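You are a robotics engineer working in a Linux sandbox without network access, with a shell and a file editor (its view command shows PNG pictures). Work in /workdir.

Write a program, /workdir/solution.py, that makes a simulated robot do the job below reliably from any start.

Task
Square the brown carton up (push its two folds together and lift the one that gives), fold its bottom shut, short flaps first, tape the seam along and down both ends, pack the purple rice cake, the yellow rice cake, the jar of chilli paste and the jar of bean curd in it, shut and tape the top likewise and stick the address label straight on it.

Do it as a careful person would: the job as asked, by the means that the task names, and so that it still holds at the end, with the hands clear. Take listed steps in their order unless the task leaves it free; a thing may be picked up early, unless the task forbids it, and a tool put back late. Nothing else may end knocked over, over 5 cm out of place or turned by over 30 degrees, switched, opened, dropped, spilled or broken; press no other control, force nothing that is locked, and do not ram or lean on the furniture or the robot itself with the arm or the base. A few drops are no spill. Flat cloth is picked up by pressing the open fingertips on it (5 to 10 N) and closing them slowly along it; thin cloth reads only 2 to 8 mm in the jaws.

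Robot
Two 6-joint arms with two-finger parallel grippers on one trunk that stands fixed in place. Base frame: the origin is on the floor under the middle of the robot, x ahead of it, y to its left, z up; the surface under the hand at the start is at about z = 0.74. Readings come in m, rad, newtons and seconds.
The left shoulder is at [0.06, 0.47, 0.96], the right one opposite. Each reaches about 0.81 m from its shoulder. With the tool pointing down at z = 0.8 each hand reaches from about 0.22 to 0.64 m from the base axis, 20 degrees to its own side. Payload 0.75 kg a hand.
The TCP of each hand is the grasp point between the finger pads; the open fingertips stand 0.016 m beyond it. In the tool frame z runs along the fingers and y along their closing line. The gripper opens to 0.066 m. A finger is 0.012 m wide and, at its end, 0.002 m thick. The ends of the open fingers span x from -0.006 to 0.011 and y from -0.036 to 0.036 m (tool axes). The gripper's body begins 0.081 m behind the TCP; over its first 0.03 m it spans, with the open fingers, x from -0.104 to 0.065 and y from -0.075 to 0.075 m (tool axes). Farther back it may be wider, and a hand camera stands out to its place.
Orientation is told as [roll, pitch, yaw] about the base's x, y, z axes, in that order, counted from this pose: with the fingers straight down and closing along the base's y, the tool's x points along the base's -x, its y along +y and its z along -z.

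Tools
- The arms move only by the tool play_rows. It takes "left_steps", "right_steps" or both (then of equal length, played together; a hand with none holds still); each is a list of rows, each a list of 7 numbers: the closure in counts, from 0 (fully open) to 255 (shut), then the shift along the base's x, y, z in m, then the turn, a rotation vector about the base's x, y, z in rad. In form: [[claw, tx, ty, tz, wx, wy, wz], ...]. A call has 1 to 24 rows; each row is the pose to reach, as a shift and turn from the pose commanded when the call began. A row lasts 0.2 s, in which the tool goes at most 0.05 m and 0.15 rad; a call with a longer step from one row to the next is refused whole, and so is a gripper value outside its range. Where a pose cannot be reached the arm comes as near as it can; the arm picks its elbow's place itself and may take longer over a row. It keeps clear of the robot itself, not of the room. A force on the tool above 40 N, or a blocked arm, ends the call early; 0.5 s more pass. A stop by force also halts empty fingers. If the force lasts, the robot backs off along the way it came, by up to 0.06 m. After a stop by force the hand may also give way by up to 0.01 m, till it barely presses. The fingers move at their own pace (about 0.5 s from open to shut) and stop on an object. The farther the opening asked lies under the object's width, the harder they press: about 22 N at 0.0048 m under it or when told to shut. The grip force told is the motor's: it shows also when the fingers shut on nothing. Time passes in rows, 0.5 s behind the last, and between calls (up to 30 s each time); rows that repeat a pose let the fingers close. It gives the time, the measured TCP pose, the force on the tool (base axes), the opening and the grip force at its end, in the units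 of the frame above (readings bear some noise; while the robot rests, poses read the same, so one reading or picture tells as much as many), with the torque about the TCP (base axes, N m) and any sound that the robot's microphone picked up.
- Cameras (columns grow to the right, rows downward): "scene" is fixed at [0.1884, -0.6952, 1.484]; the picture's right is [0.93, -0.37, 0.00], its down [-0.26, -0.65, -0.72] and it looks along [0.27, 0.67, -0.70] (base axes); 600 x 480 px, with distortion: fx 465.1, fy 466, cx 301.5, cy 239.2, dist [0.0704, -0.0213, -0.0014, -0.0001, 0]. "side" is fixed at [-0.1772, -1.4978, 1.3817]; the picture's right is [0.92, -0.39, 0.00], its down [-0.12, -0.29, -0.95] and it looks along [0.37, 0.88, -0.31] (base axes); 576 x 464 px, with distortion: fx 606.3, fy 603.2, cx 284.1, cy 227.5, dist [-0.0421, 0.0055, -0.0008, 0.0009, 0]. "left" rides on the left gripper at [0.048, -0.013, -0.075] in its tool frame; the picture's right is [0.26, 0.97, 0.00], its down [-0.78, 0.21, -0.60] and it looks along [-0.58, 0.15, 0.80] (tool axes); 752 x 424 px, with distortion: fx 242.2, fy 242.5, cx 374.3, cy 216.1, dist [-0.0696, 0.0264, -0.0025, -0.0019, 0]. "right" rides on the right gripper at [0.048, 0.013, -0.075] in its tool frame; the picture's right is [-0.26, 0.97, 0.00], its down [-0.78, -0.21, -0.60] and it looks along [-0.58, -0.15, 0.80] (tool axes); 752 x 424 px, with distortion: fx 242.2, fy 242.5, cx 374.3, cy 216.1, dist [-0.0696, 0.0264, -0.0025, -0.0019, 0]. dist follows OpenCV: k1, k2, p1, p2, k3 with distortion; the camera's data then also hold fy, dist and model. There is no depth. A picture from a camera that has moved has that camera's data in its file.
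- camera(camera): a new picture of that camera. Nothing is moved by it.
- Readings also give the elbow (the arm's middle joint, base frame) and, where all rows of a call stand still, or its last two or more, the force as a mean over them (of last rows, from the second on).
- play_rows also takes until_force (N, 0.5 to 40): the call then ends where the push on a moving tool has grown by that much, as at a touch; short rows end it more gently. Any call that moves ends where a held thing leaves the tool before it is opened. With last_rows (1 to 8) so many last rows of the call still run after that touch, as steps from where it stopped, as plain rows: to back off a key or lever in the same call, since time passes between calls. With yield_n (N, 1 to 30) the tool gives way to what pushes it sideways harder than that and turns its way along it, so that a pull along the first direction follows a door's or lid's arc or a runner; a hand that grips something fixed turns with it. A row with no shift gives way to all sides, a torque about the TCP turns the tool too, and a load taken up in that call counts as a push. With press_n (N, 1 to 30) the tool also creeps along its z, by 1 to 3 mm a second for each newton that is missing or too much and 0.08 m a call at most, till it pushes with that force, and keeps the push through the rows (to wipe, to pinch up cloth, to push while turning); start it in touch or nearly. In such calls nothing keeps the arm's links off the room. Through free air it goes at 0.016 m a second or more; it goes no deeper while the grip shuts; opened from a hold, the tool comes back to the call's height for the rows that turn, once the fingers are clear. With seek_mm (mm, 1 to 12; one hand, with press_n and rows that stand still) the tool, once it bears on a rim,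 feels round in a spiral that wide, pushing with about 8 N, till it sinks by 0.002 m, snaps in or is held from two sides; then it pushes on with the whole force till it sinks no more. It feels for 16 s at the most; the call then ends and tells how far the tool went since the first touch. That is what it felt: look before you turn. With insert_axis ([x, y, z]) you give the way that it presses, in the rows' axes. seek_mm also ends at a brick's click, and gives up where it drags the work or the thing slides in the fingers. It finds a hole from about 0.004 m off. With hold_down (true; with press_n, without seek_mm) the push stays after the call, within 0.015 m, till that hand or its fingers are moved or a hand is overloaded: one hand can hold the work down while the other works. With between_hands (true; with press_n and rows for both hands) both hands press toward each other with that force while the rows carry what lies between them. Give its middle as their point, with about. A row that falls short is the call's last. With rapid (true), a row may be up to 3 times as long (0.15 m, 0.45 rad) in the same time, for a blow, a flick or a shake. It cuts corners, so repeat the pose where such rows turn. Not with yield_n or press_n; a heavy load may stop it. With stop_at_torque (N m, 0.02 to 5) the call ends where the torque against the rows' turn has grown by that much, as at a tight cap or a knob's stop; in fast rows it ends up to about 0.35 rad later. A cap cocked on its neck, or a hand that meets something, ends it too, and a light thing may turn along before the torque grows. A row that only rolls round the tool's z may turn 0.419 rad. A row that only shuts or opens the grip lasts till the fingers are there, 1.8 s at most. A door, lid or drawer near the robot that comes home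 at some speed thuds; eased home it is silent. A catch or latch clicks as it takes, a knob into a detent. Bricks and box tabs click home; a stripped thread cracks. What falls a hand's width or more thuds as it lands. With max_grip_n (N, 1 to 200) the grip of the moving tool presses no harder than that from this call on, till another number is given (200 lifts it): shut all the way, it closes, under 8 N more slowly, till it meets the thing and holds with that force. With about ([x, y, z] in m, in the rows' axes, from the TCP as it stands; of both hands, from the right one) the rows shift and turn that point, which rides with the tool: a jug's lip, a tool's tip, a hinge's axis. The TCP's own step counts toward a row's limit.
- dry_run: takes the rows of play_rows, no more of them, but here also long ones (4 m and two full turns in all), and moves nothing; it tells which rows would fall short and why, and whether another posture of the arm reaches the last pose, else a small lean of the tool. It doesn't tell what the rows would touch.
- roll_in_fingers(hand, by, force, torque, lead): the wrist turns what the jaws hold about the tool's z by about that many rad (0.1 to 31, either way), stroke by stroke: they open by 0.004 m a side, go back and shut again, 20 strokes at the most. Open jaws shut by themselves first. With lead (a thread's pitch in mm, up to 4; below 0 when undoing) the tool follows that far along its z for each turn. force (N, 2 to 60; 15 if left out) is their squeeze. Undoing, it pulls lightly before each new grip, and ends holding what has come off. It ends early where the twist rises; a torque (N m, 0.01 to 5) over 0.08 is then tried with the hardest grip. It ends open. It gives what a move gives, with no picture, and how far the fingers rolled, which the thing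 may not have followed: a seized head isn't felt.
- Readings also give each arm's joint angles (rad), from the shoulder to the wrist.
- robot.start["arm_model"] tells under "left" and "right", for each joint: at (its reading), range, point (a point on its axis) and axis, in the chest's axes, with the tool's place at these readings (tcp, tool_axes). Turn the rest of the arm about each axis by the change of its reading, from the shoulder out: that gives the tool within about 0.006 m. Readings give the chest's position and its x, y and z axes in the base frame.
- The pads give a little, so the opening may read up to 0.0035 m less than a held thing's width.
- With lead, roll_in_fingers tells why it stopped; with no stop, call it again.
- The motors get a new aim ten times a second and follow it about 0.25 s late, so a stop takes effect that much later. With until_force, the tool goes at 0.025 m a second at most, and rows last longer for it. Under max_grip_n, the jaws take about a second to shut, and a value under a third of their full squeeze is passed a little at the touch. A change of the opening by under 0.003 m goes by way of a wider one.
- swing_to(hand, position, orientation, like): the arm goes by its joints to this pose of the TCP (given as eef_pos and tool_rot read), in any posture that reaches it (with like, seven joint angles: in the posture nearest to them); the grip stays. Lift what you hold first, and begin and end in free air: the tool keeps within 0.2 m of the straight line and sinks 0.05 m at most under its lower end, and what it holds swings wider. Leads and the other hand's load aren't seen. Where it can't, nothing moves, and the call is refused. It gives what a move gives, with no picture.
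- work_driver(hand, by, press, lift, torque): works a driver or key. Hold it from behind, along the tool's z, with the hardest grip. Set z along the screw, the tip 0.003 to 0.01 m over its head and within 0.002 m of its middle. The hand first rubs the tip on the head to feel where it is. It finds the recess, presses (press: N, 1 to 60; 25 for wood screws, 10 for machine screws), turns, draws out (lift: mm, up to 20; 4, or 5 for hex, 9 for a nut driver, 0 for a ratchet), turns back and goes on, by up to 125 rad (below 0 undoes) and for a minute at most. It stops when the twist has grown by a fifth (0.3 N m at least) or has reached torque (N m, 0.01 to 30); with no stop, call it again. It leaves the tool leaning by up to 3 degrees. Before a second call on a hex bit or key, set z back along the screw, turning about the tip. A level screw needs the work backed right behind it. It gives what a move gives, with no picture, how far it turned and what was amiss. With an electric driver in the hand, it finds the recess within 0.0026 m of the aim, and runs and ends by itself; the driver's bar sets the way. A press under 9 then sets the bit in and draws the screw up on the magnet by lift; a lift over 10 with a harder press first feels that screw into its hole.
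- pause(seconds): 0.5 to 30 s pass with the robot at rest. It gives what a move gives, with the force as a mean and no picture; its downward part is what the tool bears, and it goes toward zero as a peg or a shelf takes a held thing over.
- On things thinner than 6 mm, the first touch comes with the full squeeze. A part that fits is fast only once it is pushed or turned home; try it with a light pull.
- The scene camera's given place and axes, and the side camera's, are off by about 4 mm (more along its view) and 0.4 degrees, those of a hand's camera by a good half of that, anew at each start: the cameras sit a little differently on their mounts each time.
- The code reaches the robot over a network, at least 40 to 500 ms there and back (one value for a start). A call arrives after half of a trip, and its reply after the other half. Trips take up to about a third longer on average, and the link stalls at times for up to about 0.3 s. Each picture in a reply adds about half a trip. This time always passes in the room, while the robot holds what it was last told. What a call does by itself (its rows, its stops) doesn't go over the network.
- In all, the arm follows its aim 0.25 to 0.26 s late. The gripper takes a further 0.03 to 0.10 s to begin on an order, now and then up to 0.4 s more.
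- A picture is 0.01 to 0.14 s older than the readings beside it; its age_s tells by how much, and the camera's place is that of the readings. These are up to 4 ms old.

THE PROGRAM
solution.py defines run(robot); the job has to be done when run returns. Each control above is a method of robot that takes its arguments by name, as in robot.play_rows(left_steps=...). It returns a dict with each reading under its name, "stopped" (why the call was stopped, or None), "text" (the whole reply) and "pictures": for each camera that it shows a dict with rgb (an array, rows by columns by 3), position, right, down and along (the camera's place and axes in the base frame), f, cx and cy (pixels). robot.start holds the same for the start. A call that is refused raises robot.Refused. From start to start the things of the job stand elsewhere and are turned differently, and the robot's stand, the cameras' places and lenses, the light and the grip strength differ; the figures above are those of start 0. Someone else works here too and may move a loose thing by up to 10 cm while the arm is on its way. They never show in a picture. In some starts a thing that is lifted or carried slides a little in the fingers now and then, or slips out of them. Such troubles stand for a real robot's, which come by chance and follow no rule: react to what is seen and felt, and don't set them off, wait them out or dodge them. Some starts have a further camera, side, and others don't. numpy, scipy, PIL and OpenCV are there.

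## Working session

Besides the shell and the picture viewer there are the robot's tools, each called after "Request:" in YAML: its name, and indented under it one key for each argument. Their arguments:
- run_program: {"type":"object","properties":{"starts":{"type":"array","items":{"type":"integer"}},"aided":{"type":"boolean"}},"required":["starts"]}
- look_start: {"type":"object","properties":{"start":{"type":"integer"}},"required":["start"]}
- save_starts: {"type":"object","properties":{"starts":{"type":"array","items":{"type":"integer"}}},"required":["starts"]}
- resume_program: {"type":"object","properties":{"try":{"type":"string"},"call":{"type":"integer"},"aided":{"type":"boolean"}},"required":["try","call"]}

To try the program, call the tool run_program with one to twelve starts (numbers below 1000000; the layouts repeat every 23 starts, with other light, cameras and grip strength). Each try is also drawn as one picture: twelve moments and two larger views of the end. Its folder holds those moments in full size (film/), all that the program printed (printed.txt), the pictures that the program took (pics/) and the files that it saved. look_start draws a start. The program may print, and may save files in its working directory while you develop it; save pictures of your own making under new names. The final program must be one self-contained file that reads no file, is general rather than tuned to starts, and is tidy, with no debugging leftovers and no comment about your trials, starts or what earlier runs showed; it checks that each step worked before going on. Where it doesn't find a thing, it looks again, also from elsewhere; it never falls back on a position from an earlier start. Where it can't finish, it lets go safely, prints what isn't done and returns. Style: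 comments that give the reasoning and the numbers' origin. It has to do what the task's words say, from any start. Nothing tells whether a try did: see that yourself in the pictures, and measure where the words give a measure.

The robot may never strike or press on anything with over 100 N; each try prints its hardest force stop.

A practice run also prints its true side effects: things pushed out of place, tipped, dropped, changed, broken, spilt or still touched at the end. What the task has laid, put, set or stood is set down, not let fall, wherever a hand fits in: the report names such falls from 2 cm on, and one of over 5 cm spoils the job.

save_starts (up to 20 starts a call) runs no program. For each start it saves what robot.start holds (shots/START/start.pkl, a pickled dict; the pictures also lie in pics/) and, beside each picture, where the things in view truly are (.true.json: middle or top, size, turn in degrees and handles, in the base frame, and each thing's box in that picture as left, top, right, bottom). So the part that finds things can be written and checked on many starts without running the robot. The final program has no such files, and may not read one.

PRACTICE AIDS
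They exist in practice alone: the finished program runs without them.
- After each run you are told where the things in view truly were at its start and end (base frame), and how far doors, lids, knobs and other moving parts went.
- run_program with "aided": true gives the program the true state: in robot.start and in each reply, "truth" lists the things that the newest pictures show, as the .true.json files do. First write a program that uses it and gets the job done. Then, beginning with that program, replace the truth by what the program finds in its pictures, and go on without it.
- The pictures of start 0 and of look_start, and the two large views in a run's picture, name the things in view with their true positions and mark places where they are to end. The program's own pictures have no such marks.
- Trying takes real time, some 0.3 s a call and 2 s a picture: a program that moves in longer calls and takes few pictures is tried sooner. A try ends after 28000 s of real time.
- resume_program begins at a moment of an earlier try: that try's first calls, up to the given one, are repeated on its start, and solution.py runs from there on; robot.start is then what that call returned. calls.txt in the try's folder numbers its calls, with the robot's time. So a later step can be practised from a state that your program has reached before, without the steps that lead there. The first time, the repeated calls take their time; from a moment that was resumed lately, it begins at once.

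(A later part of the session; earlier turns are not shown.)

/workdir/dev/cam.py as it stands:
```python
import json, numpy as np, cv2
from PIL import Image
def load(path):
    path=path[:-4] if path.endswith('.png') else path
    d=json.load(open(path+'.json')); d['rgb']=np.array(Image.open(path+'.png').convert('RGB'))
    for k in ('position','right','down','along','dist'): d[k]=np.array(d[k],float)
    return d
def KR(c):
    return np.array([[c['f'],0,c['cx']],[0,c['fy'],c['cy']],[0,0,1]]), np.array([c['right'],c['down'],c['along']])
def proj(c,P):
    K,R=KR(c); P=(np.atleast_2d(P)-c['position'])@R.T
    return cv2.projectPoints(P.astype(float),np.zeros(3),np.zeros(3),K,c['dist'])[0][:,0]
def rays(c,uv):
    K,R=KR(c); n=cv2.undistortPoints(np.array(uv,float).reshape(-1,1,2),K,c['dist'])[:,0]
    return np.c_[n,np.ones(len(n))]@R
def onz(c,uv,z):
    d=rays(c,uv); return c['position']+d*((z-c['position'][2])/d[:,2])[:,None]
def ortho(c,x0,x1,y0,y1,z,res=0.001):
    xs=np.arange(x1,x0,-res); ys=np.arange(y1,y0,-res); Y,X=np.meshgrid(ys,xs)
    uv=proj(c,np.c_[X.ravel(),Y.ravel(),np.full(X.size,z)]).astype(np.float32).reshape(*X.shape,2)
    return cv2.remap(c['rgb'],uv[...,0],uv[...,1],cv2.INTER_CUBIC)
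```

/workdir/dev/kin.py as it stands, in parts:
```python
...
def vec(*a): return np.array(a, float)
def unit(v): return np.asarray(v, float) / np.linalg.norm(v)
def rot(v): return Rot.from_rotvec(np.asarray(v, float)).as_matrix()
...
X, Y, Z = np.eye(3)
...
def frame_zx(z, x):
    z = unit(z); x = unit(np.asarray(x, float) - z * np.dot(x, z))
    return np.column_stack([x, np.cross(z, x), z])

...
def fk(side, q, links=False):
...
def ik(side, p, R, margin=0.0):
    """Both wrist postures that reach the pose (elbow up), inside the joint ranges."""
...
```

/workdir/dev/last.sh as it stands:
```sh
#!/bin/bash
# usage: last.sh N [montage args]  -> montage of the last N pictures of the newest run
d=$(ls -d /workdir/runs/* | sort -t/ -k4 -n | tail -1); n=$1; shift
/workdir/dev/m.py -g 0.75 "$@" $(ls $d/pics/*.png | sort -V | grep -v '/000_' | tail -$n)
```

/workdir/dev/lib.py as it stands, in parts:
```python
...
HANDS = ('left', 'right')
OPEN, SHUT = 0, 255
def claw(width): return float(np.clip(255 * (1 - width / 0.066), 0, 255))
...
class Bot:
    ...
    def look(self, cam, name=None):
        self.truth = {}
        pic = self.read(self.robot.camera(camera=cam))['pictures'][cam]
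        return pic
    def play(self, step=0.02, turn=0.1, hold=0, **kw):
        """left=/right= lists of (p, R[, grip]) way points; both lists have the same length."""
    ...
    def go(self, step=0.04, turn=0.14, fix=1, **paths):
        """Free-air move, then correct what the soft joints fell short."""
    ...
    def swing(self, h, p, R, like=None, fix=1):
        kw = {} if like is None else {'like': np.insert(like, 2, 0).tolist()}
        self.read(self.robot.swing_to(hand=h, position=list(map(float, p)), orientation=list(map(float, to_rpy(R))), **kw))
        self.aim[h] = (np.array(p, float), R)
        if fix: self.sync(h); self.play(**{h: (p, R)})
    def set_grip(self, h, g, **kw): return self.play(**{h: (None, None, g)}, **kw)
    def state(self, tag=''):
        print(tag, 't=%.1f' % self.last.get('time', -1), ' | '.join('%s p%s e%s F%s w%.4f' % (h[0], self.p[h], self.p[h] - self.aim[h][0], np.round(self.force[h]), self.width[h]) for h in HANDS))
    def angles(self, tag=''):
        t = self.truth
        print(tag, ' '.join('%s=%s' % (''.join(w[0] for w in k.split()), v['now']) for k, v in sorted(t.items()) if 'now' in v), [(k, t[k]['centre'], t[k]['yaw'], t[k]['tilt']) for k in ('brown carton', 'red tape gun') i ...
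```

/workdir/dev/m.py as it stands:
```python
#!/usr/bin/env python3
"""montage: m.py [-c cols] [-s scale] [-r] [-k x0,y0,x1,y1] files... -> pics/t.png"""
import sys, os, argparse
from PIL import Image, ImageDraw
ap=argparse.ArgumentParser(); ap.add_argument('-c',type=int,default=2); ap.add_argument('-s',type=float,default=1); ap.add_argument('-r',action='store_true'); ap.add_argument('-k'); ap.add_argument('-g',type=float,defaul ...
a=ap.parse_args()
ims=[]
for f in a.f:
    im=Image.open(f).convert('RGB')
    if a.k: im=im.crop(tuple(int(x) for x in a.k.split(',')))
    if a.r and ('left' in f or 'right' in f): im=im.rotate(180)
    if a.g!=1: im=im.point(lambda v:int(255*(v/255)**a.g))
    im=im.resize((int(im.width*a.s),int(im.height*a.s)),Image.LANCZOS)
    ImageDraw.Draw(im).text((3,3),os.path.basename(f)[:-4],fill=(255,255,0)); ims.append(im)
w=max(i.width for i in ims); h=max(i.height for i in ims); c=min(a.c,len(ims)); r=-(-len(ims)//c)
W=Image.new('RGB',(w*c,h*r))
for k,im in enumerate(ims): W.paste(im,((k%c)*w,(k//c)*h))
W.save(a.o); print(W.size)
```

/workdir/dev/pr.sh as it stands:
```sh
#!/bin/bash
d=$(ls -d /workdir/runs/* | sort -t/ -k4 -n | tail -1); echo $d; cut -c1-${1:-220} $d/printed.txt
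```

Request:
resume_program:
  try: "runs/006_start16"
  call: 27
  aided: true

```text
start 16: the program ran to its end; ended at 34 s after 14 calls; force stops 1, the hardest at 40 N; side effects: pc carton right is still touched; pc carton back is still touched; pc carton left is still touched; picture: runs/007_start16/film.png
truly, at the start (base frame, m): brown carton middle [0.41, -0.015, 0.742], turned -90.0 degrees; purple rice cake middle [0.335, 0.185, 0.758], turned -87.0 degrees; brown carton inside top [0.36, -0.015, 0.828], turned -90.0 degrees; yellow rice cake middle [0.302, 0.298, 0.758], turned -35.0 degrees; jar of chilli paste middle [0.42, 0.278, 0.769], turned 174.0 degrees; jar of bean curd middle [0.616, 0.156, 0.769], turned 180.0 degrees; address label middle [0.515, 0.285, 0.815], turned -90.0 degrees; brown carton left bottom flap middle [0.315, 0.02, 0.749], turned to 0.0 degrees (shut 90.0, open 0.0); brown carton front bottom flap middle [0.311, -0.015, 0.742], turned to 0.0 degrees (shut 90.0, open 0.0); brown carton left wall middle [0.41, 0.02, 0.749], turned to 2.0 degrees (shut 90.0, open 0.0); brown carton back bottom flap middle [0.311, -0.185, 0.752], turned to 0.0 degrees (shut 90.0, open 0.0); brown carton back wall middle [0.41, -0.185, 0.752], turned to 178.0 degrees (shut 90.0, open 0.0); brown carton left top flap middle [0.505, 0.02, 0.749], turned to 0.0 degrees (shut 90.0, open 0.0); brown carton front top flap middle [0.509, -0.015, 0.742], turned to 0.0 degrees (shut 90.0, open 0.0); brown carton right bottom flap middle [0.315, -0.22, 0.745], turned to -0.0 degrees (shut 90.0, open 0.0); brown carton right wall middle [0.41, -0.22, 0.745], turned to 2.0 degrees (shut 90.0, open 0.0)
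truly, at the end (base frame, m): brown carton middle [0.426, -0.018, 0.747], turned -92.0 degrees; purple rice cake middle [0.335, 0.185, 0.758], turned -87.0 degrees; brown carton inside top [0.377, -0.013, 0.834], turned -92.0 degrees; yellow rice cake middle [0.302, 0.298, 0.758], turned -35.0 degrees; jar of chilli paste middle [0.42, 0.278, 0.769], turned 174.0 degrees; jar of bean curd middle [0.616, 0.156, 0.769], turned 180.0 degrees; address label middle [0.515, 0.285, 0.815], turned -90.0 degrees; brown carton left wall middle [0.427, 0.019, 0.765], turned to 10.4 degrees (shut 90.0, open 0.0); brown carton right wall middle [0.42, -0.222, 0.77], turned to 10.4 degrees (shut 90.0, open 0.0); red tape gun middle [0.424, -0.426, 0.769], turned 10.0 degrees; brown carton left top flap middle [0.522, 0.016, 0.764], turned to 0.0 degrees (shut 90.0, open 0.0); brown carton back wall middle [0.421, -0.184, 0.788], turned to 169.6 degrees (shut 90.0, open 0.0); brown carton right top flap middle [0.515, -0.224, 0.77], turned to -0.0 degrees (shut 90.0, open 0.0); brown carton left bottom flap middle [0.332, 0.022, 0.765], turned to 0.0 degrees (shut 90.0, open 0.0); brown carton right bottom flap middle [0.325, -0.219, 0.771], turned to -0.0 degrees (shut 90.0, open 0.0); brown carton front top flap middle [0.525, -0.021, 0.747], turned to 0.0 degrees (shut 90.0, open 0.0)
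truly, parts that move: brown carton left bottom flap turns from 90 (shut) to 0 (open) degrees: 0 at the start, 0 to 0 on the way, 0 at the end; brown carton front bottom flap turns from 90 (shut) to 0 (open) degrees: 0 at the start, 0 to 0 on the way, 0 at the end; brown carton left wall turns from 90 (shut) to 0 (open) degrees: 2 at the start, 2 to 16.8 on the way, 10.4 at the end; brown carton back bottom flap turns from 90 (shut) to 0 (open) degrees: 0 at the start, 0 to 0 on the way, 0 at the end; brown carton back wall turns from 90 (shut) to 0 (open) degrees: 178 at the start, 163.3 to 178 on the way, 169.6 at the end; brown carton left top flap turns from 90 (shut) to 0 (open) degrees: 0 at the start, 0 to 0 on the way, 0 at the end; brown carton front top flap turns from 90 (shut) to 0 (open) degrees: 0 at the start, 0 to 0 on the way, 0 at the end; brown carton right bottom flap turns from 90 (shut) to 0 (open) degrees: -0 at the start, -0 to -0 on the way, -0 at the end
push t=23.9 l p[0.422 0.108 0.756] e[ 0.     0.003 -0.   ] F[-5. 12.  6.] w0.0298 | r p[ 0.409 -0.308  0.804] e[ 0.001 -0.003  0.   ] F[ -1. -10.  -2.] w0.0300
push t=24.7 l p[0.423 0.108 0.756] e[ 0.001  0.006 -0.   ] F[-6. 15.  7.] w0.0298 | r p[ 0.411 -0.308  0.805] e[ 0.002 -0.006  0.001] F[ -1. -11.  -0.] w0.0300
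push t=25.5 l p[0.424 0.108 0.756] e[ 0.002  0.008 -0.   ] F[-7. 17. 10.] w0.0298 | r p[ 0.411 -0.308  0.805] e[ 0.003 -0.009  0.002] F[ -2. -13.   0.] w0.0300
push t=26.3 l p[0.426 0.106 0.756] e[ 0.004  0.01  -0.   ] F[-6. 19.  9.] w0.0297 | r p[ 0.414 -0.306  0.807] e[ 0.005 -0.009  0.003] F[ -2. -15.   2.] w0.0300
push t=27.1 l p[0.429 0.106 0.755] e[ 0.007  0.012 -0.001] F[-6. 21.  9.] w0.0306 | r p[ 0.415 -0.306  0.808] e[ 0.007 -0.013  0.004] F[ -3. -16.   3.] w0.0300
push t=27.9 l p[0.43  0.106 0.756] e[ 0.008  0.015 -0.   ] F[-7. 22. 11.] w0.0307 | r p[ 0.417 -0.306  0.809] e[ 0.008 -0.016  0.005] F[ -4. -18.   2.] w0.0300
push t=28.7 l p[0.432 0.105 0.756] e[ 0.01   0.018 -0.   ] F[-7. 23. 13.] w0.0308 | r p[ 0.417 -0.306  0.809] e[ 0.009 -0.019  0.006] F[ -4. -20.   3.] w0.0300
push t=29.4 l p[0.433 0.105 0.756] e[ 0.011  0.021 -0.   ] F[-8. 24. 14.] w0.0307 | r p[ 0.418 -0.306  0.809] e[ 0.01  -0.022  0.006] F[ -4. -23.   4.] w0.0300
push t=30.2 l p[0.434 0.104 0.755] e[ 0.012  0.023 -0.001] F[-10.  28.  15.] w0.0296 | r p[ 0.42  -0.307  0.808] e[ 0.011 -0.025  0.005] F[ -5. -24.   5.] w0.0300
push t=31.1 l p[0.434 0.104 0.755] e[ 0.012  0.026 -0.001] F[-12.  30.  19.] w0.0287 | r p[ 0.42  -0.307  0.808] e[ 0.011 -0.029  0.005] F[ -4. -24.   6.] w0.0300
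   ! stopped 32.2 stopped in row 1 (left hand): the force on the tool passed its limit at 40 N (the readings are from after the stop); the commanded pose is now the measured one
push t=32.2 l p[0.433 0.104 0.756] e[0. 0. 0.] F[-3.  2.  8.] w0.0306 | r p[ 0.423 -0.31   0.808] e[0. 0. 0.] F[ 1. -2. -0.] w0.0302
push t=33.5 l p[0.435 0.105 0.756] e[0.002 0.004 0.   ] F[-2.  3.  0.] w0.0299 | r p[ 0.423 -0.31   0.808] e[-0.    -0.003  0.   ] F[-0. -4.  1.] w0.0302
 bw=169.6 ftf=0.0 lbf=0.0 ltf=0.0 lw=10.4 rbf=-0.0 rtf=-0.0 rw=10.4 [('brown carton', [0.426, -0.018, 0.747], -92.0, 2), ('red tape gun', [0.424, -0.426, 0.769], 10.0, 0)]
 bw=169.6 ftf=0.0 lbf=0.0 ltf=0.0 lw=10.4 rbf=-0.0 rtf=-0.0 rw=10.4 [('brown carton', [0.426, -0.018, 0.747], -92.0, 2), ('red tape gun', [0.424, -0.426, 0.769], 10.0, 0)]
```

```bash
cd /workdir; cat > solution.py <<'EOF'
import sys; sys.path.insert(0,'/workdir/dev')
from lib import *
def run(robot):
    b=Bot(robot); b.grip={h:claw(0.03) for h in HANDS}
    u=-Y
    b.play(left=(b.aim['left'][0]+u*0.009+Z*0.004,None), right=(b.aim['right'][0]-u*0.009,None),step=0.003); b.state('push')
    RR=b.R['right']
    H=vec(0.412,0.105-0.24,0.74)
    for th in (25,35,45,60,75,90,100):
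        t=np.radians(th)
        tip=H+(u*np.cos(t)+Z*np.sin(t))*0.16-u*(0.018 if th<40 else 0.0)
        w=dict(right=(tip-RR[:,2]*0.016,RR))
        if th==45: w['left']=(b.p['left']-u*0.0,None)
        b.play(**w,step=0.01); b.state(th)
        if th in (35,60,90,100): b.look('left'); b.angles()
    b.play(right=(b.p['right']+u*0.08,None)); b.look('left'); b.angles('released'); b.look('side'); b.angles()
EOF
```

```text
(no output)
```

Request:
resume_program:
  try: "runs/006_start16"
  call: 27
  aided: true

```text
start 16: the program ran to its end; ended at 39 s after 15 calls; force stops 0; side effects: pc carton left is still touched; picture: runs/008_start16/film.png
truly, at the start (base frame, m): brown carton middle [0.41, -0.015, 0.742], turned -90.0 degrees; purple rice cake middle [0.335, 0.185, 0.758], turned -87.0 degrees; brown carton inside top [0.36, -0.015, 0.828], turned -90.0 degrees; yellow rice cake middle [0.302, 0.298, 0.758], turned -35.0 degrees; jar of chilli paste middle [0.42, 0.278, 0.769], turned 174.0 degrees; jar of bean curd middle [0.616, 0.156, 0.769], turned 180.0 degrees; address label middle [0.515, 0.285, 0.815], turned -90.0 degrees; brown carton left bottom flap middle [0.315, 0.02, 0.749], turned to 0.0 degrees (shut 90.0, open 0.0); brown carton front bottom flap middle [0.311, -0.015, 0.742], turned to 0.0 degrees (shut 90.0, open 0.0); brown carton left wall middle [0.41, 0.02, 0.749], turned to 2.0 degrees (shut 90.0, open 0.0); brown carton back bottom flap middle [0.311, -0.185, 0.752], turned to 0.0 degrees (shut 90.0, open 0.0); brown carton back wall middle [0.41, -0.185, 0.752], turned to 178.0 degrees (shut 90.0, open 0.0); brown carton left top flap middle [0.505, 0.02, 0.749], turned to 0.0 degrees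 (shut 90.0, open 0.0); brown carton front top flap middle [0.509, -0.015, 0.742], turned to 0.0 degrees (shut 90.0, open 0.0); brown carton right bottom flap middle [0.315, -0.22, 0.745], turned to -0.0 degrees (shut 90.0, open 0.0); brown carton right wall middle [0.41, -0.22, 0.745], turned to 2.0 degrees (shut 90.0, open 0.0)
truly, at the end (base frame, m): brown carton middle [0.456, 0.012, 0.742], turned -92.0 degrees; purple rice cake middle [0.336, 0.196, 0.758], turned -79.0 degrees; brown carton inside top [0.407, 0.015, 0.828], turned -92.0 degrees; yellow rice cake middle [0.302, 0.298, 0.758], turned -35.0 degrees; jar of chilli paste middle [0.42, 0.278, 0.769], turned 174.0 degrees; jar of bean curd middle [0.623, 0.164, 0.769], turned -173.0 degrees; address label middle [0.515, 0.285, 0.815], turned -90.0 degrees; brown carton left wall middle [0.458, 0.052, 0.771], turned to 17.7 degrees (shut 90.0, open 0.0); brown carton left bottom flap middle [0.363, 0.056, 0.771], turned to 0.9 degrees (shut 90.0, open 0.0); brown carton left top flap middle [0.553, 0.048, 0.771], turned to 0.7 degrees (shut 90.0, open 0.0); brown carton back wall middle [0.449, -0.149, 0.797], turned to 162.3 degrees (shut 90.0, open 0.0); brown carton right wall middle [0.447, -0.189, 0.768], turned to 17.7 degrees (shut 90.0, open 0.0); brown carton front bottom flap middle [0.357, 0.017, 0.742], turned to 0.0 degrees (shut 90.0, open 0.0); brown carton front top flap middle [0.555, 0.008, 0.742], turned to 0.2 degrees (shut 90.0, open 0.0); label feeder middle [0.541, 0.285, 0.777], turned -90.0 degrees; brown carton back bottom flap middle [0.35, -0.145, 0.797], turned to 0.0 degrees (shut 90.0, open 0.0)
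truly, parts that move: brown carton left bottom flap turns from 90 (shut) to 0 (open) degrees: 0 at the start, 0 to 2 on the way, 0.9 at the end; brown carton front bottom flap turns from 90 (shut) to 0 (open) degrees: 0 at the start, 0 to 0 on the way, 0 at the end; brown carton left wall turns from 90 (shut) to 0 (open) degrees: 2 at the start, 2 to 63.4 on the way, 17.7 at the end; brown carton back bottom flap turns from 90 (shut) to 0 (open) degrees: 0 at the start, 0 to 0 on the way, 0 at the end; brown carton back wall turns from 90 (shut) to 0 (open) degrees: 178 at the start, 116.6 to 178 on the way, 162.3 at the end; brown carton left top flap turns from 90 (shut) to 0 (open) degrees: 0 at the start, 0 to 1.2 on the way, 0.7 at the end; brown carton front top flap turns from 90 (shut) to 0 (open) degrees: 0 at the start, 0 to 0.2 on the way, 0.2 at the end; brown carton right bottom flap turns from 90 (shut) to 0 (open) degrees: -0 at the start, -0 to -0 on the way, -0 at the end
push t=24.6 l p[0.425 0.108 0.756] e[ 0.003  0.009 -0.004] F[-5. 15.  5.] w0.0297 | r p[ 0.411 -0.308  0.805] e[ 0.003 -0.008  0.002] F[ -2. -13.  -0.] w0.0303
25 t=25.9 l p[0.431 0.114 0.756] e[ 0.009  0.015 -0.004] F[-3. 20.  6.] w0.0305 | r p[ 0.423 -0.294  0.821] e[ 0.011 -0.028 -0.002] F[ -1. -22.   3.] w0.0304
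35 t=27.1 l p[0.432 0.116 0.756] e[ 0.01   0.017 -0.004] F[-4. 20.  5.] w0.0305 | r p[ 0.427 -0.28   0.848] e[ 0.015 -0.028  0.   ] F[ -5. -23.  10.] w0.0305
 btf=0.0 bw=149.1 ftf=0.0 lbf=0.0 ltf=0.0 lw=30.9 rbf=-0.0 rtf=-0.0 rw=30.9 [('brown carton', [0.425, -0.008, 0.742], -91.0, 0)]
45 t=28.4 l p[0.433 0.117 0.756] e[0.001 0.001 0.   ] F[-4. 12. 10.] w0.0290 | r p[ 0.426 -0.261  0.874] e[ 0.014 -0.009  0.005] F[ -1. -12.   6.] w0.0298
60 t=30.0 l p[0.433 0.117 0.756] e[0.001 0.001 0.   ] F[-4. 11. 11.] w0.0289 | r p[ 0.427 -0.22   0.908] e[ 0.014 -0.001  0.014] F[ -3. -12.  13.] w0.0301
 btf=0.0 bw=119.5 ftf=0.1 lbf=0.0 ltf=0.0 lw=60.5 rbf=-0.0 rtf=-0.0 rw=60.5 [('brown carton', [0.425, -0.01, 0.742], -91.0, 0)]
75 t=31.7 l p[0.444 0.124 0.756] e[0.012 0.009 0.   ] F[-1. 15.  4.] w0.0302 | r p[ 0.435 -0.204  0.913] e[ 0.023 -0.024  0.003] F[ -3. -20.   2.] w0.0302
   ! stopped 33.5 stopped in row 5 (right hand): the arm was blocked (hand on something outside); the commanded pose is now the measured one
90 t=33.5 l p[0.456 0.139 0.756] e[0.024 0.024 0.   ] F[-1.  1.  0.] w0.0301 | r p[ 0.455 -0.195  0.91 ] e[0. 0. 0.] F[ 3. -1.  1.] w0.0302
 btf=0.0 bw=119.0 ftf=0.2 lbf=0.0 ltf=0.0 lw=61.0 rbf=-0.0 rtf=-0.0 rw=61.0 [('brown carton', [0.452, 0.012, 0.742], -90.0, 0)]
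100 t=36.2 l p[0.477 0.166 0.757] e[0.044 0.05  0.001] F[-0. 15.  6.] w0.0299 | r p[ 0.443 -0.163  0.913] e[ 0.031 -0.052  0.   ] F[ -5. -23.   4.] w0.0299
 btf=0.0 bw=116.6 lbf=2.0 ltf=1.2 lw=63.4 rbf=-0.0 rtf=-0.0 rw=63.4 [('brown carton', [0.465, 0.036, 0.742], -97.0, 0)]
released bbf=0.0 bw=162.3 fbf=0.0 ftf=0.2 lbf=0.9 ltf=0.7 lw=17.7 rw=17.7 [('brown carton', [0.456, 0.012, 0.742], -92.0, 0)]
 bbf=0.0 bw=162.3 fbf=0.0 ftf=0.2 lbf=0.9 ltf=0.7 lw=17.7 rw=17.7 [('brown carton', [0.456, 0.012, 0.742], -92.0, 0)]
```

```bash
cd /workdir; dev/last.sh 6 -c 3 -s 0.6 -r
```

```text
(1353, 556)
```

View /workdir/pics/t.png

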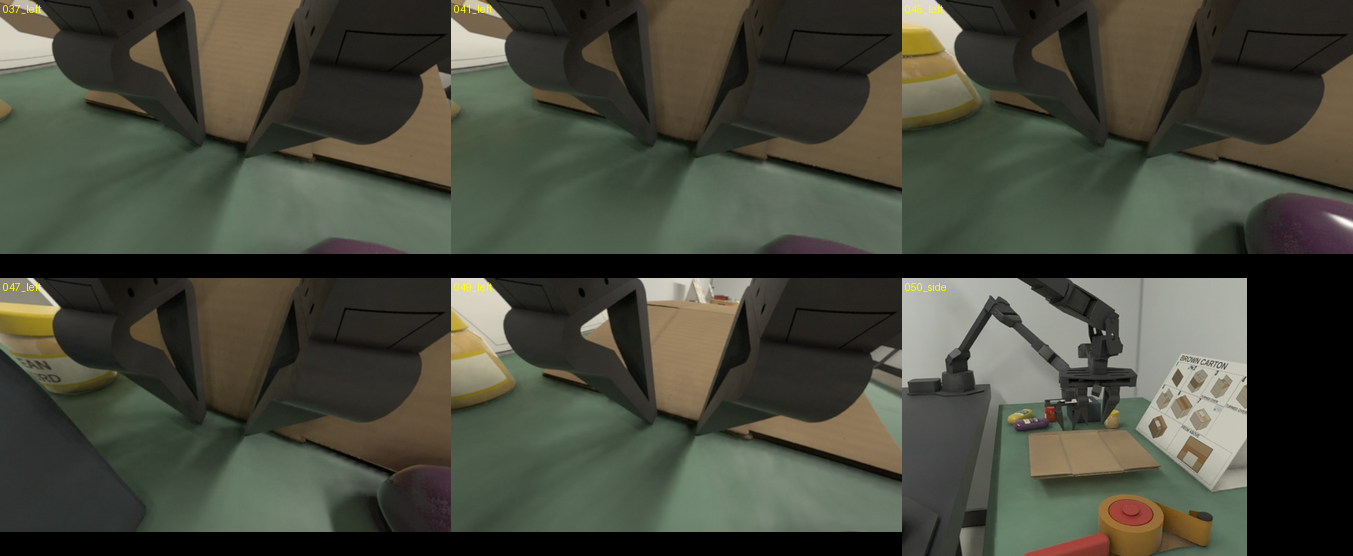

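```bash
cd /workdir
python3 - <<'EOF'
import sys; sys.path.insert(0,'/workdir/dev')
from lib import *
def gunR(tilt,yaw=0): # tilt>0: handle leans toward +Y (leading)
    return rot(Z*yaw)@rot(-X*tilt)@np.column_stack([-Z,-Y,-X])
for phi in (0,30,45):
  f=np.radians(phi)
  G=np.column_stack([vec(-np.cos(f),0,-np.sin(f)),Y,vec(np.sin(f),0,-np.cos(f))]) # tool in gun frame
  grip=vec(-0.185,0.033,0) # from roller
  print('phi',phi,'pick',ik('right',vec(.40,-.45,.769),G))
  for (y,z,t) in [(-0.26,0.81,0),(-0.26,0.81,-20),(-0.24,0.865,0),(-0.1,0.865,0),(0.02,0.865,0),(0.03,0.81,0),(0.03,0.81,30),(0.03,0.81,60),(0.03,0.85,-40)]:
    Rg=gunR(np.radians(t)); p=vec(0.38,y,z)+Rg@grip
    print('  ',y,z,t,[np.degrees(q).round().astype(int).tolist() for q in ik('right',p,Rg@G)])
EOF
```

```text
phi 0 pick [array([0.059, 0.39 , 2.143, 0.   , 0.609, 0.059])]
   -0.26 0.81 0 [[56, 2, 149, -121, 74, -24], [56, 2, 149, 59, -74, 156]]
   -0.26 0.81 -20 [[44, 2, 159, -135, 77, 7], [44, 2, 159, 45, -77, -173]]
   -0.24 0.865 0 [[59, -7, 143, -114, 69, -40], [59, -7, 143, 66, -69, 140]]
   -0.1 0.865 0 [[70, 13, 116, -103, 75, -49], [70, 13, 116, 77, -75, 131]]
   0.02 0.865 0 [[75, 31, 86, -97, 77, -62], [75, 31, 86, 83, -77, 118]]
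   0.03 0.81 0 [[76, 38, 85, -98, 78, -56], [76, 38, 85, 82, -78, 124]]
   0.03 0.81 30 [[78, 59, 47, -93, 78, -104], [78, 59, 47, 87, -78, 76]]
   0.03 0.81 60 []
   0.03 0.85 -40 [[71, 26, 115, -105, 78, 2]]
phi 30 pick [array([ 0.083,  0.311,  2.517, -2.944,  0.213,  3.02 ]), array([ 0.083,  0.311,  2.517,  0.198, -0.213, -0.122])]
   -0.26 0.81 0 [[50, -14, 139, -82, 42, -70], [50, -14, 139, 98, -42, 110]]
   -0.26 0.81 -20 [[29, -23, 153, -124, 19, -23], [29, -23, 153, 56, -19, 157]]
   -0.24 0.865 0 [[53, -17, 130, -69, 48, -86], [53, -17, 130, 111, -48, 94]]
   -0.1 0.865 0 [[66, 5, 105, -66, 60, -83], [66, 5, 105, 114, -60, 97]]
   0.02 0.865 0 [[72, 26, 74, -62, 69, -90], [72, 26, 74, 118, -69, 90]]
   0.03 0.81 0 [[73, 31, 77, -64, 66, -82], [73, 31, 77, 116, -66, 98]]
   0.03 0.81 30 []
   0.03 0.81 60 []
   0.03 0.85 -40 [[63, 9, 123, -105, 41, -7], [63, 9, 123, 75, -41, 173]]
phi 45 pick [array([ 0.1  ,  0.421,  2.645,  0.109, -0.71 , -0.012])]
   -0.26 0.81 0 [[45, -15, 130, -50, 41, -103], [45, -15, 130, 130, -41, 77]]
   -0.26 0.81 -20 [[21, -24, 145, -7, 11, -145], [21, -24, 145, 173, -11, 35]]
   -0.24 0.865 0 [[48, -16, 120, -43, 51, -112], [48, -16, 120, 137, -51, 68]]
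   -0.1 0.865 0 [[62, 5, 96, -45, 62, -102], [62, 5, 96, 135, -62, 78]]
   0.02 0.865 0 [[69, 27, 64, -43, 74, -104], [69, 27, 64, 137, -74, 76]]
   0.03 0.81 0 [[69, 31, 69, -45, 68, -98], [69, 31, 69, 135, -68, 82]]
   0.03 0.81 30 []
   0.03 0.81 60 []
   0.03 0.85 -40 [[56, 3, 123, -93, 19, -24], [56, 3, 123, 87, -19, 156]]
```

```bash
cd /workdir; cat >> dev/lib.py <<'EOF'

def yawR(deg): return rot(Z * np.radians(deg))
def gunR(tilt, yaw=0): return rot(Z * np.radians(yaw)) @ rot(-X * np.radians(tilt)) @ np.column_stack([-Z, -Y, -X])
def graspG(phi):
    f = np.radians(phi)
    return np.column_stack([vec(-np.cos(f), 0, -np.sin(f)), Y, vec(np.sin(f), 0, -np.cos(f))])
def view_pose(h, eye, target, xdir):
    """tool pose whose camera stands at eye and sees target just above the finger tips"""
    d = unit(np.asarray(target) - eye); x = unit(xdir - d * (xdir @ d))
    a = np.radians(20)
    R = frame_zx(d * np.cos(a) + x * np.sin(a), x)
    return eye - R @ vec(0.048, 0, -0.075), R
def joint_path(b, h, qs, n=8):
    q0 = b.q[h]; out = []
    for q1 in qs:
        out += [fk(h, q0 + (q1 - q0) * t) for t in np.arange(1, n + 1) / n]; q0 = q1
    return out
def nearest(h, p, R, q0):
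    s = ik(h, np.asarray(p, float), R)
    return min(s, key=lambda q: np.abs(q - q0).sum())
EOF
cat > solution.py <<'EOF'
import sys; sys.path.insert(0,'/workdir/dev')
from lib import *
def gun(b,tag):
    t=b.truth.get('red tape gun'); print(tag,t and {k:t[k] for k in t if k not in('name','box','size')}, [k for k in b.truth if 'tape' in k], 'T',b.torque['right'], 'gf',b.last.get('right_grip_force'))
def run(robot):
    b=Bot(robot)
    Rg=yawR(10); c=vec(0.424,-0.426,0.769); G=graspG(35)
    P=c+Rg@vec(-0.05,-0.0175,0.0); R=Rg@G
    b.swing('right',P+Z*0.10,R,like=vec(0.1,0.3,2.5,0,-0.3,0)); b.state('over'); print(b.q['right'])
    b.look('right'); gun(b,'over')
    b.swing('left',*view_pose('left',vec(0.42,0.12,0.92),vec(0.38,-0.25,0.80),-Z),fix=0)
    b.go(right=(P,R)); b.state('at')
    b.set_grip('right',SHUT,hold=3); b.state('shut'); b.look('right'); gun(b,'shut')
    b.play(right=(P+Z*0.12,R),step=0.015); b.state('lifted'); b.look('right'); gun(b,'lifted'); b.look('left'); b.look('side')
    grip=vec(-0.05-0.1415,-0.0175+0.0505,0)
    Ru=gunR(0); P2=vec(0.38,-0.25,0.86)+Ru@grip
    b.play(right=(P+Z*0.25,R))
    q=ik('right',P2,Ru@G); print(q)
    q=[x for x in q if x[4]<0][0]
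    b.play(right=joint_path(b,'right',[q],20)); b.state('upright'); print(b.q['right'])
    b.look('right'); gun(b,'up'); b.look('left'); gun(b,'up'); b.look('side')
EOF
```

```text
(no output)
```

Request:
run_program:
  starts: [16]
  aided: true

```text
start 16: the program ran to its end; ended at 26 s after 18 calls; force stops 0; side effects: pc gun is still touched; picture: runs/009_start16/film.png
truly, at the start (base frame, m): brown carton middle [0.41, -0.015, 0.742], turned -90.0 degrees; purple rice cake middle [0.335, 0.185, 0.758], turned -87.0 degrees; brown carton inside top [0.36, -0.015, 0.828], turned -90.0 degrees; yellow rice cake middle [0.302, 0.298, 0.758], turned -35.0 degrees; jar of chilli paste middle [0.42, 0.278, 0.769], turned 174.0 degrees; jar of bean curd middle [0.616, 0.156, 0.769], turned 180.0 degrees; address label middle [0.515, 0.285, 0.815], turned -90.0 degrees; brown carton left bottom flap middle [0.315, 0.02, 0.749], turned to 0.0 degrees (shut 90.0, open 0.0); brown carton front bottom flap middle [0.311, -0.015, 0.742], turned to 0.0 degrees (shut 90.0, open 0.0); brown carton left wall middle [0.41, 0.02, 0.749], turned to 2.0 degrees (shut 90.0, open 0.0); brown carton back bottom flap middle [0.311, -0.185, 0.752], turned to 0.0 degrees (shut 90.0, open 0.0); brown carton back wall middle [0.41, -0.185, 0.752], turned to 178.0 degrees (shut 90.0, open 0.0); brown carton left top flap middle [0.505, 0.02, 0.749], turned to 0.0 degrees (shut 90.0, open 0.0); brown carton front top flap middle [0.509, -0.015, 0.742], turned to 0.0 degrees (shut 90.0, open 0.0); brown carton right bottom flap middle [0.315, -0.22, 0.745], turned to -0.0 degrees (shut 90.0, open 0.0); brown carton right wall middle [0.41, -0.22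, 0.745], turned to 2.0 degrees (shut 90.0, open 0.0)
truly, at the end (base frame, m): purple rice cake middle [0.335, 0.185, 0.758], turned -87.0 degrees; brown carton inside top [0.36, -0.015, 0.828], turned -90.0 degrees; yellow rice cake middle [0.302, 0.298, 0.758], turned -35.0 degrees; jar of chilli paste middle [0.42, 0.278, 0.769], turned 174.0 degrees; jar of bean curd middle [0.616, 0.156, 0.769], turned 180.0 degrees; address label middle [0.515, 0.285, 0.815], turned -90.0 degrees; red tape gun middle [0.38, -0.297, 0.978], turned 14.0 degrees; brown carton left wall middle [0.41, 0.02, 0.749], turned to 2.0 degrees (shut 90.0, open 0.0); brown carton left top flap middle [0.505, 0.02, 0.749], turned to 0.0 degrees (shut 90.0, open 0.0); brown carton left bottom flap middle [0.315, 0.02, 0.749], turned to 0.0 degrees (shut 90.0, open 0.0); brown carton front top flap middle [0.509, -0.015, 0.742], turned to 0.0 degrees (shut 90.0, open 0.0); brown carton front bottom flap middle [0.311, -0.015, 0.742], turned to 0.0 degrees (shut 90.0, open 0.0); brown carton back wall middle [0.41, -0.185, 0.752], turned to 178.0 degrees (shut 90.0, open 0.0); brown carton back top flap middle [0.509, -0.185, 0.752], turned to 0.0 degrees (shut 90.0, open 0.0); brown carton back bottom flap middle [0.311, -0.185, 0.752], turned to 0.0 degrees (shut 90.0, open 0.0); brown carton right wall middle [0.41, -0.22, 0.745], turned to 2.0 degrees (shut 90.0, open 0.0)
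truly, parts that move: brown carton left bottom flap turns from 90 (shut) to 0 (open) degrees: 0 at the start, 0 to 0 on the way, 0 at the end; brown carton front bottom flap turns from 90 (shut) to 0 (open) degrees: 0 at the start, 0 to 0 on the way, 0 at the end; brown carton left wall turns from 90 (shut) to 0 (open) degrees: 2 at the start, 2 to 2 on the way, 2 at the end; brown carton back bottom flap turns from 90 (shut) to 0 (open) degrees: 0 at the start, 0 to 0 on the way, 0 at the end; brown carton back wall turns from 90 (shut) to 0 (open) degrees: 178 at the start, 178 to 178 on the way, 178 at the end; brown carton left top flap turns from 90 (shut) to 0 (open) degrees: 0 at the start, 0 to 0 on the way, 0 at the end; brown carton front top flap turns from 90 (shut) to 0 (open) degrees: 0 at the start, 0 to 0 on the way, 0 at the end; brown carton right bottom flap turns from 90 (shut) to 0 (open) degrees: -0 at the start, -0 to -0 on the way, -0 at the end
over t=3.6 l p[0.38  0.27  1.066] e[-0.  0.  0.] F[-1.  0.  0.] w0.0660 | r p[ 0.378 -0.453  0.869] e[-0.    -0.001 -0.   ] F[ 2.  1. -1.] w0.0660
[-0.01  -0.145  2.604  0.913  0.131 -1.058]
over {'centre': [0.424, -0.426, 0.769], 'yaw': 10.0, 'tilt': 0, 'foot_top_z': [0.74, 0.798], 'handles': [[0.335, -0.459, 0.769]]} ['red tape gun'] T [ 0.03  0.01 -0.03] gf None
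at t=8.7 l p[0.412 0.035 0.905] e[ 0.001  0.003 -0.007] F[0. 0. 2.] w0.0660 | r p[ 0.375 -0.454  0.767] e[-0.002 -0.002 -0.002] F[-1. -0.  2.] w0.0660
shut t=10.5 l p[0.412 0.035 0.905] e[ 0.001  0.003 -0.007] F[ 0. -0.  1.] w0.0660 | r p[ 0.376 -0.454  0.766] e[-0.002 -0.002 -0.003] F[-0. -1.  1.] w0.0220
shut {'centre': [0.424, -0.419, 0.769], 'yaw': 8.0, 'tilt': 0, 'foot_top_z': [0.74, 0.798], 'handles': [[0.334, -0.449, 0.769]]} ['red tape gun'] T [-0.03  0.   -0.11] gf None
lifted t=13.1 l p[0.411 0.035 0.904] e[ 0.001  0.003 -0.007] F[-1.  0.  0.] w0.0660 | r p[ 0.368 -0.447  0.873] e[-0.01   0.005 -0.016] F[-1.  1. -6.] w0.0219
lifted {'centre': [0.417, -0.415, 0.868], 'yaw': 11.0, 'tilt': 6, 'foot_top_z': [0.822, 0.915], 'handles': [[0.329, -0.449, 0.879]]} ['red tape gun'] T [-0.15  0.28  0.05] gf None
[array([ 0.874, -0.327,  2.228, -1.036,  0.819, -1.685]), array([ 0.874, -0.327,  2.228,  2.106, -0.819,  1.457])]
upright t=25.1 l p[0.41  0.035 0.902] e[-0.001  0.003 -0.01 ] F[ 1. -0. -0.] w0.0660 | r p[ 0.381 -0.285  1.037] e[ 0.001 -0.002 -0.014] F[-2. -2. -5.] w0.0218
[ 0.853 -0.309  2.241  2.136 -0.794  1.431]
up {'centre': [0.381, -0.298, 0.978], 'yaw': 10.0, 'tilt': 93, 'foot_top_z': [0.823, 1.134], 'handles': [[0.376, -0.281, 1.072]]} ['red tape gun'] T [ 0.08 -0.04  0.04] gf None
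up {'centre': [0.38, -0.298, 0.978], 'yaw': 12.0, 'tilt': 92, 'foot_top_z': [0.823, 1.133], 'handles': [[0.376, -0.281, 1.072]]} ['red tape gun'] T [ 0.08 -0.04  0.04] gf None
```

```bash
cd /workdir; dev/last.sh 8 -c 3 -s 0.7 -r; tail -2 $(ls -d runs/* | tail -1)/calls.txt
```

```text
(1578, 972)
17 25.3 s camera
18 25.4 s camera
```

View /workdir/pics/t.png

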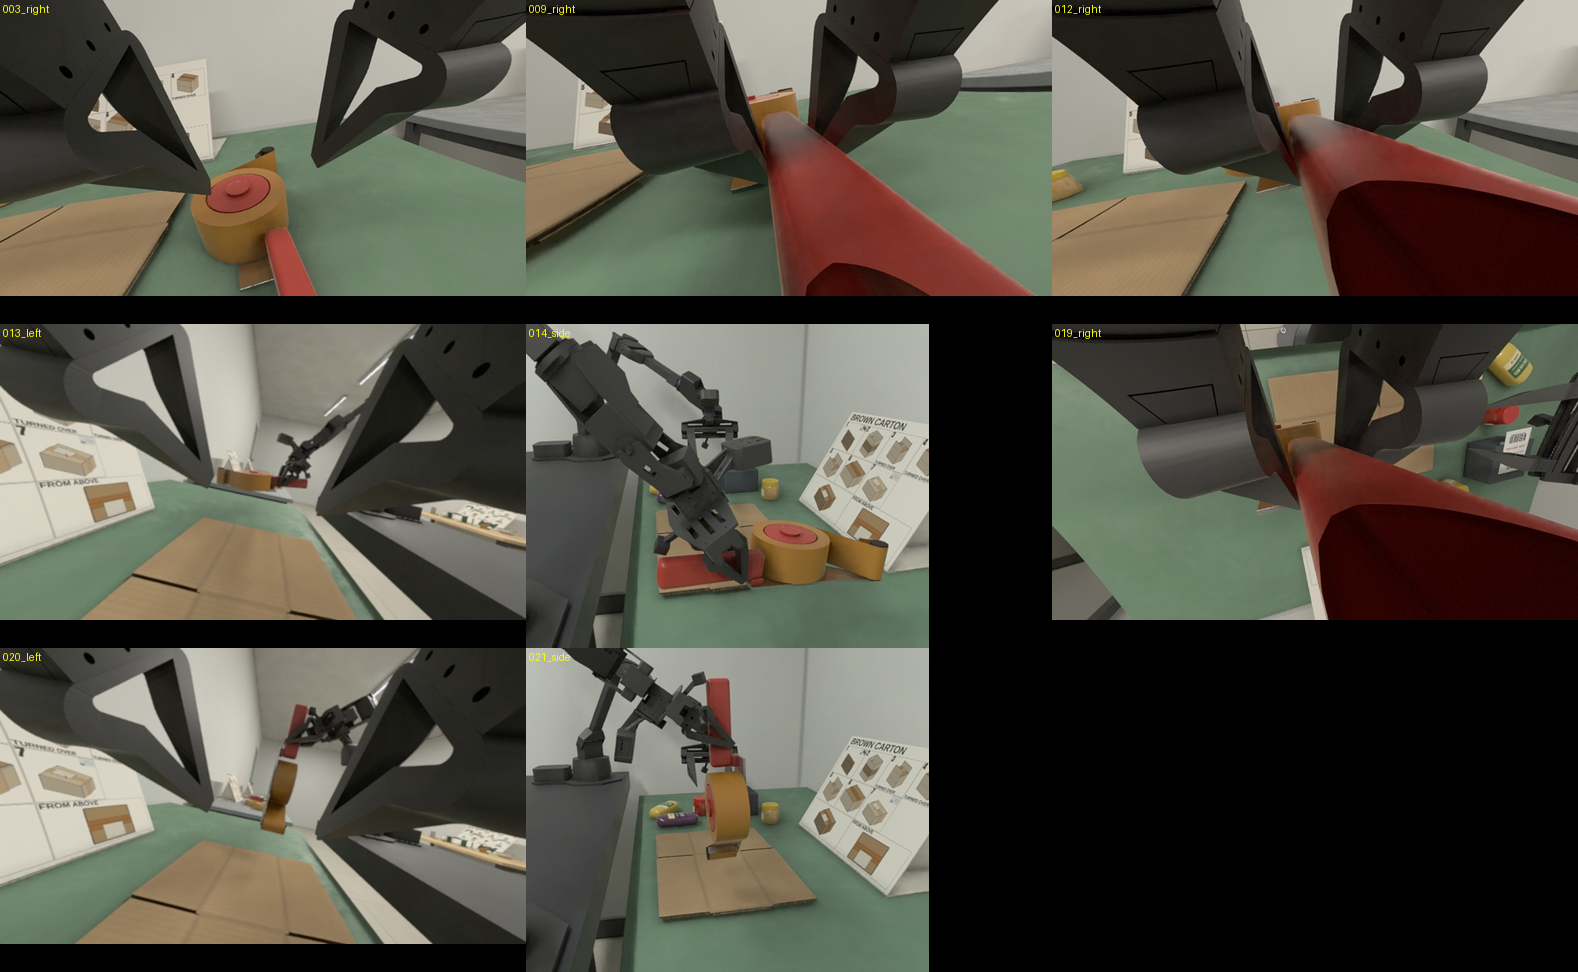

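```bash
cd /workdir; cat > solution.py <<'EOF'
import sys; sys.path.insert(0,'/workdir/dev')
from lib import *
def gun(b,tag):
    t=b.truth.get('red tape gun'); print(tag,t and {k:t[k] for k in t if k not in('name','box','size','foot_top_z')}, [(k,b.truth[k]) for k in b.truth if 'tape' in k and 'gun' not in k], 'T',b.torque['right'])
def run(robot):
    b=Bot(robot); b.grip['right']=SHUT
    RL=frame_zx(vec(0,-.5,-1),Y)
    b.go(left=(vec(0.42,0.06,0.80),RL)); b.play(left=(vec(0.42,0.06,0.755),RL)); b.state('hold')
    b.play(right=(b.p['right']-Z*0.05,None)); b.state('low')
    b.play(right=(b.aim['right'][0]-Z*0.06,None),step=0.004,until_force=4); b.state('touch')
    b.play(right=(b.aim['right'][0]-Z*0.006,None)); b.state('press'); b.look('side'); gun(b,'press')
    for k in range(6):
        b.play(right=(b.aim['right'][0]+Y*0.02,None),step=0.005); b.state('draw')
    b.look('side'); gun(b,'drawn'); b.look('left')
    for k in range(3):
        b.play(right=(b.aim['right'][0]+Z*0.02+Y*0.01,None),step=0.005); b.state('lift')
    b.look('side'); gun(b,'lifted'); b.look('left')
EOF
```

```text
(no output)
```

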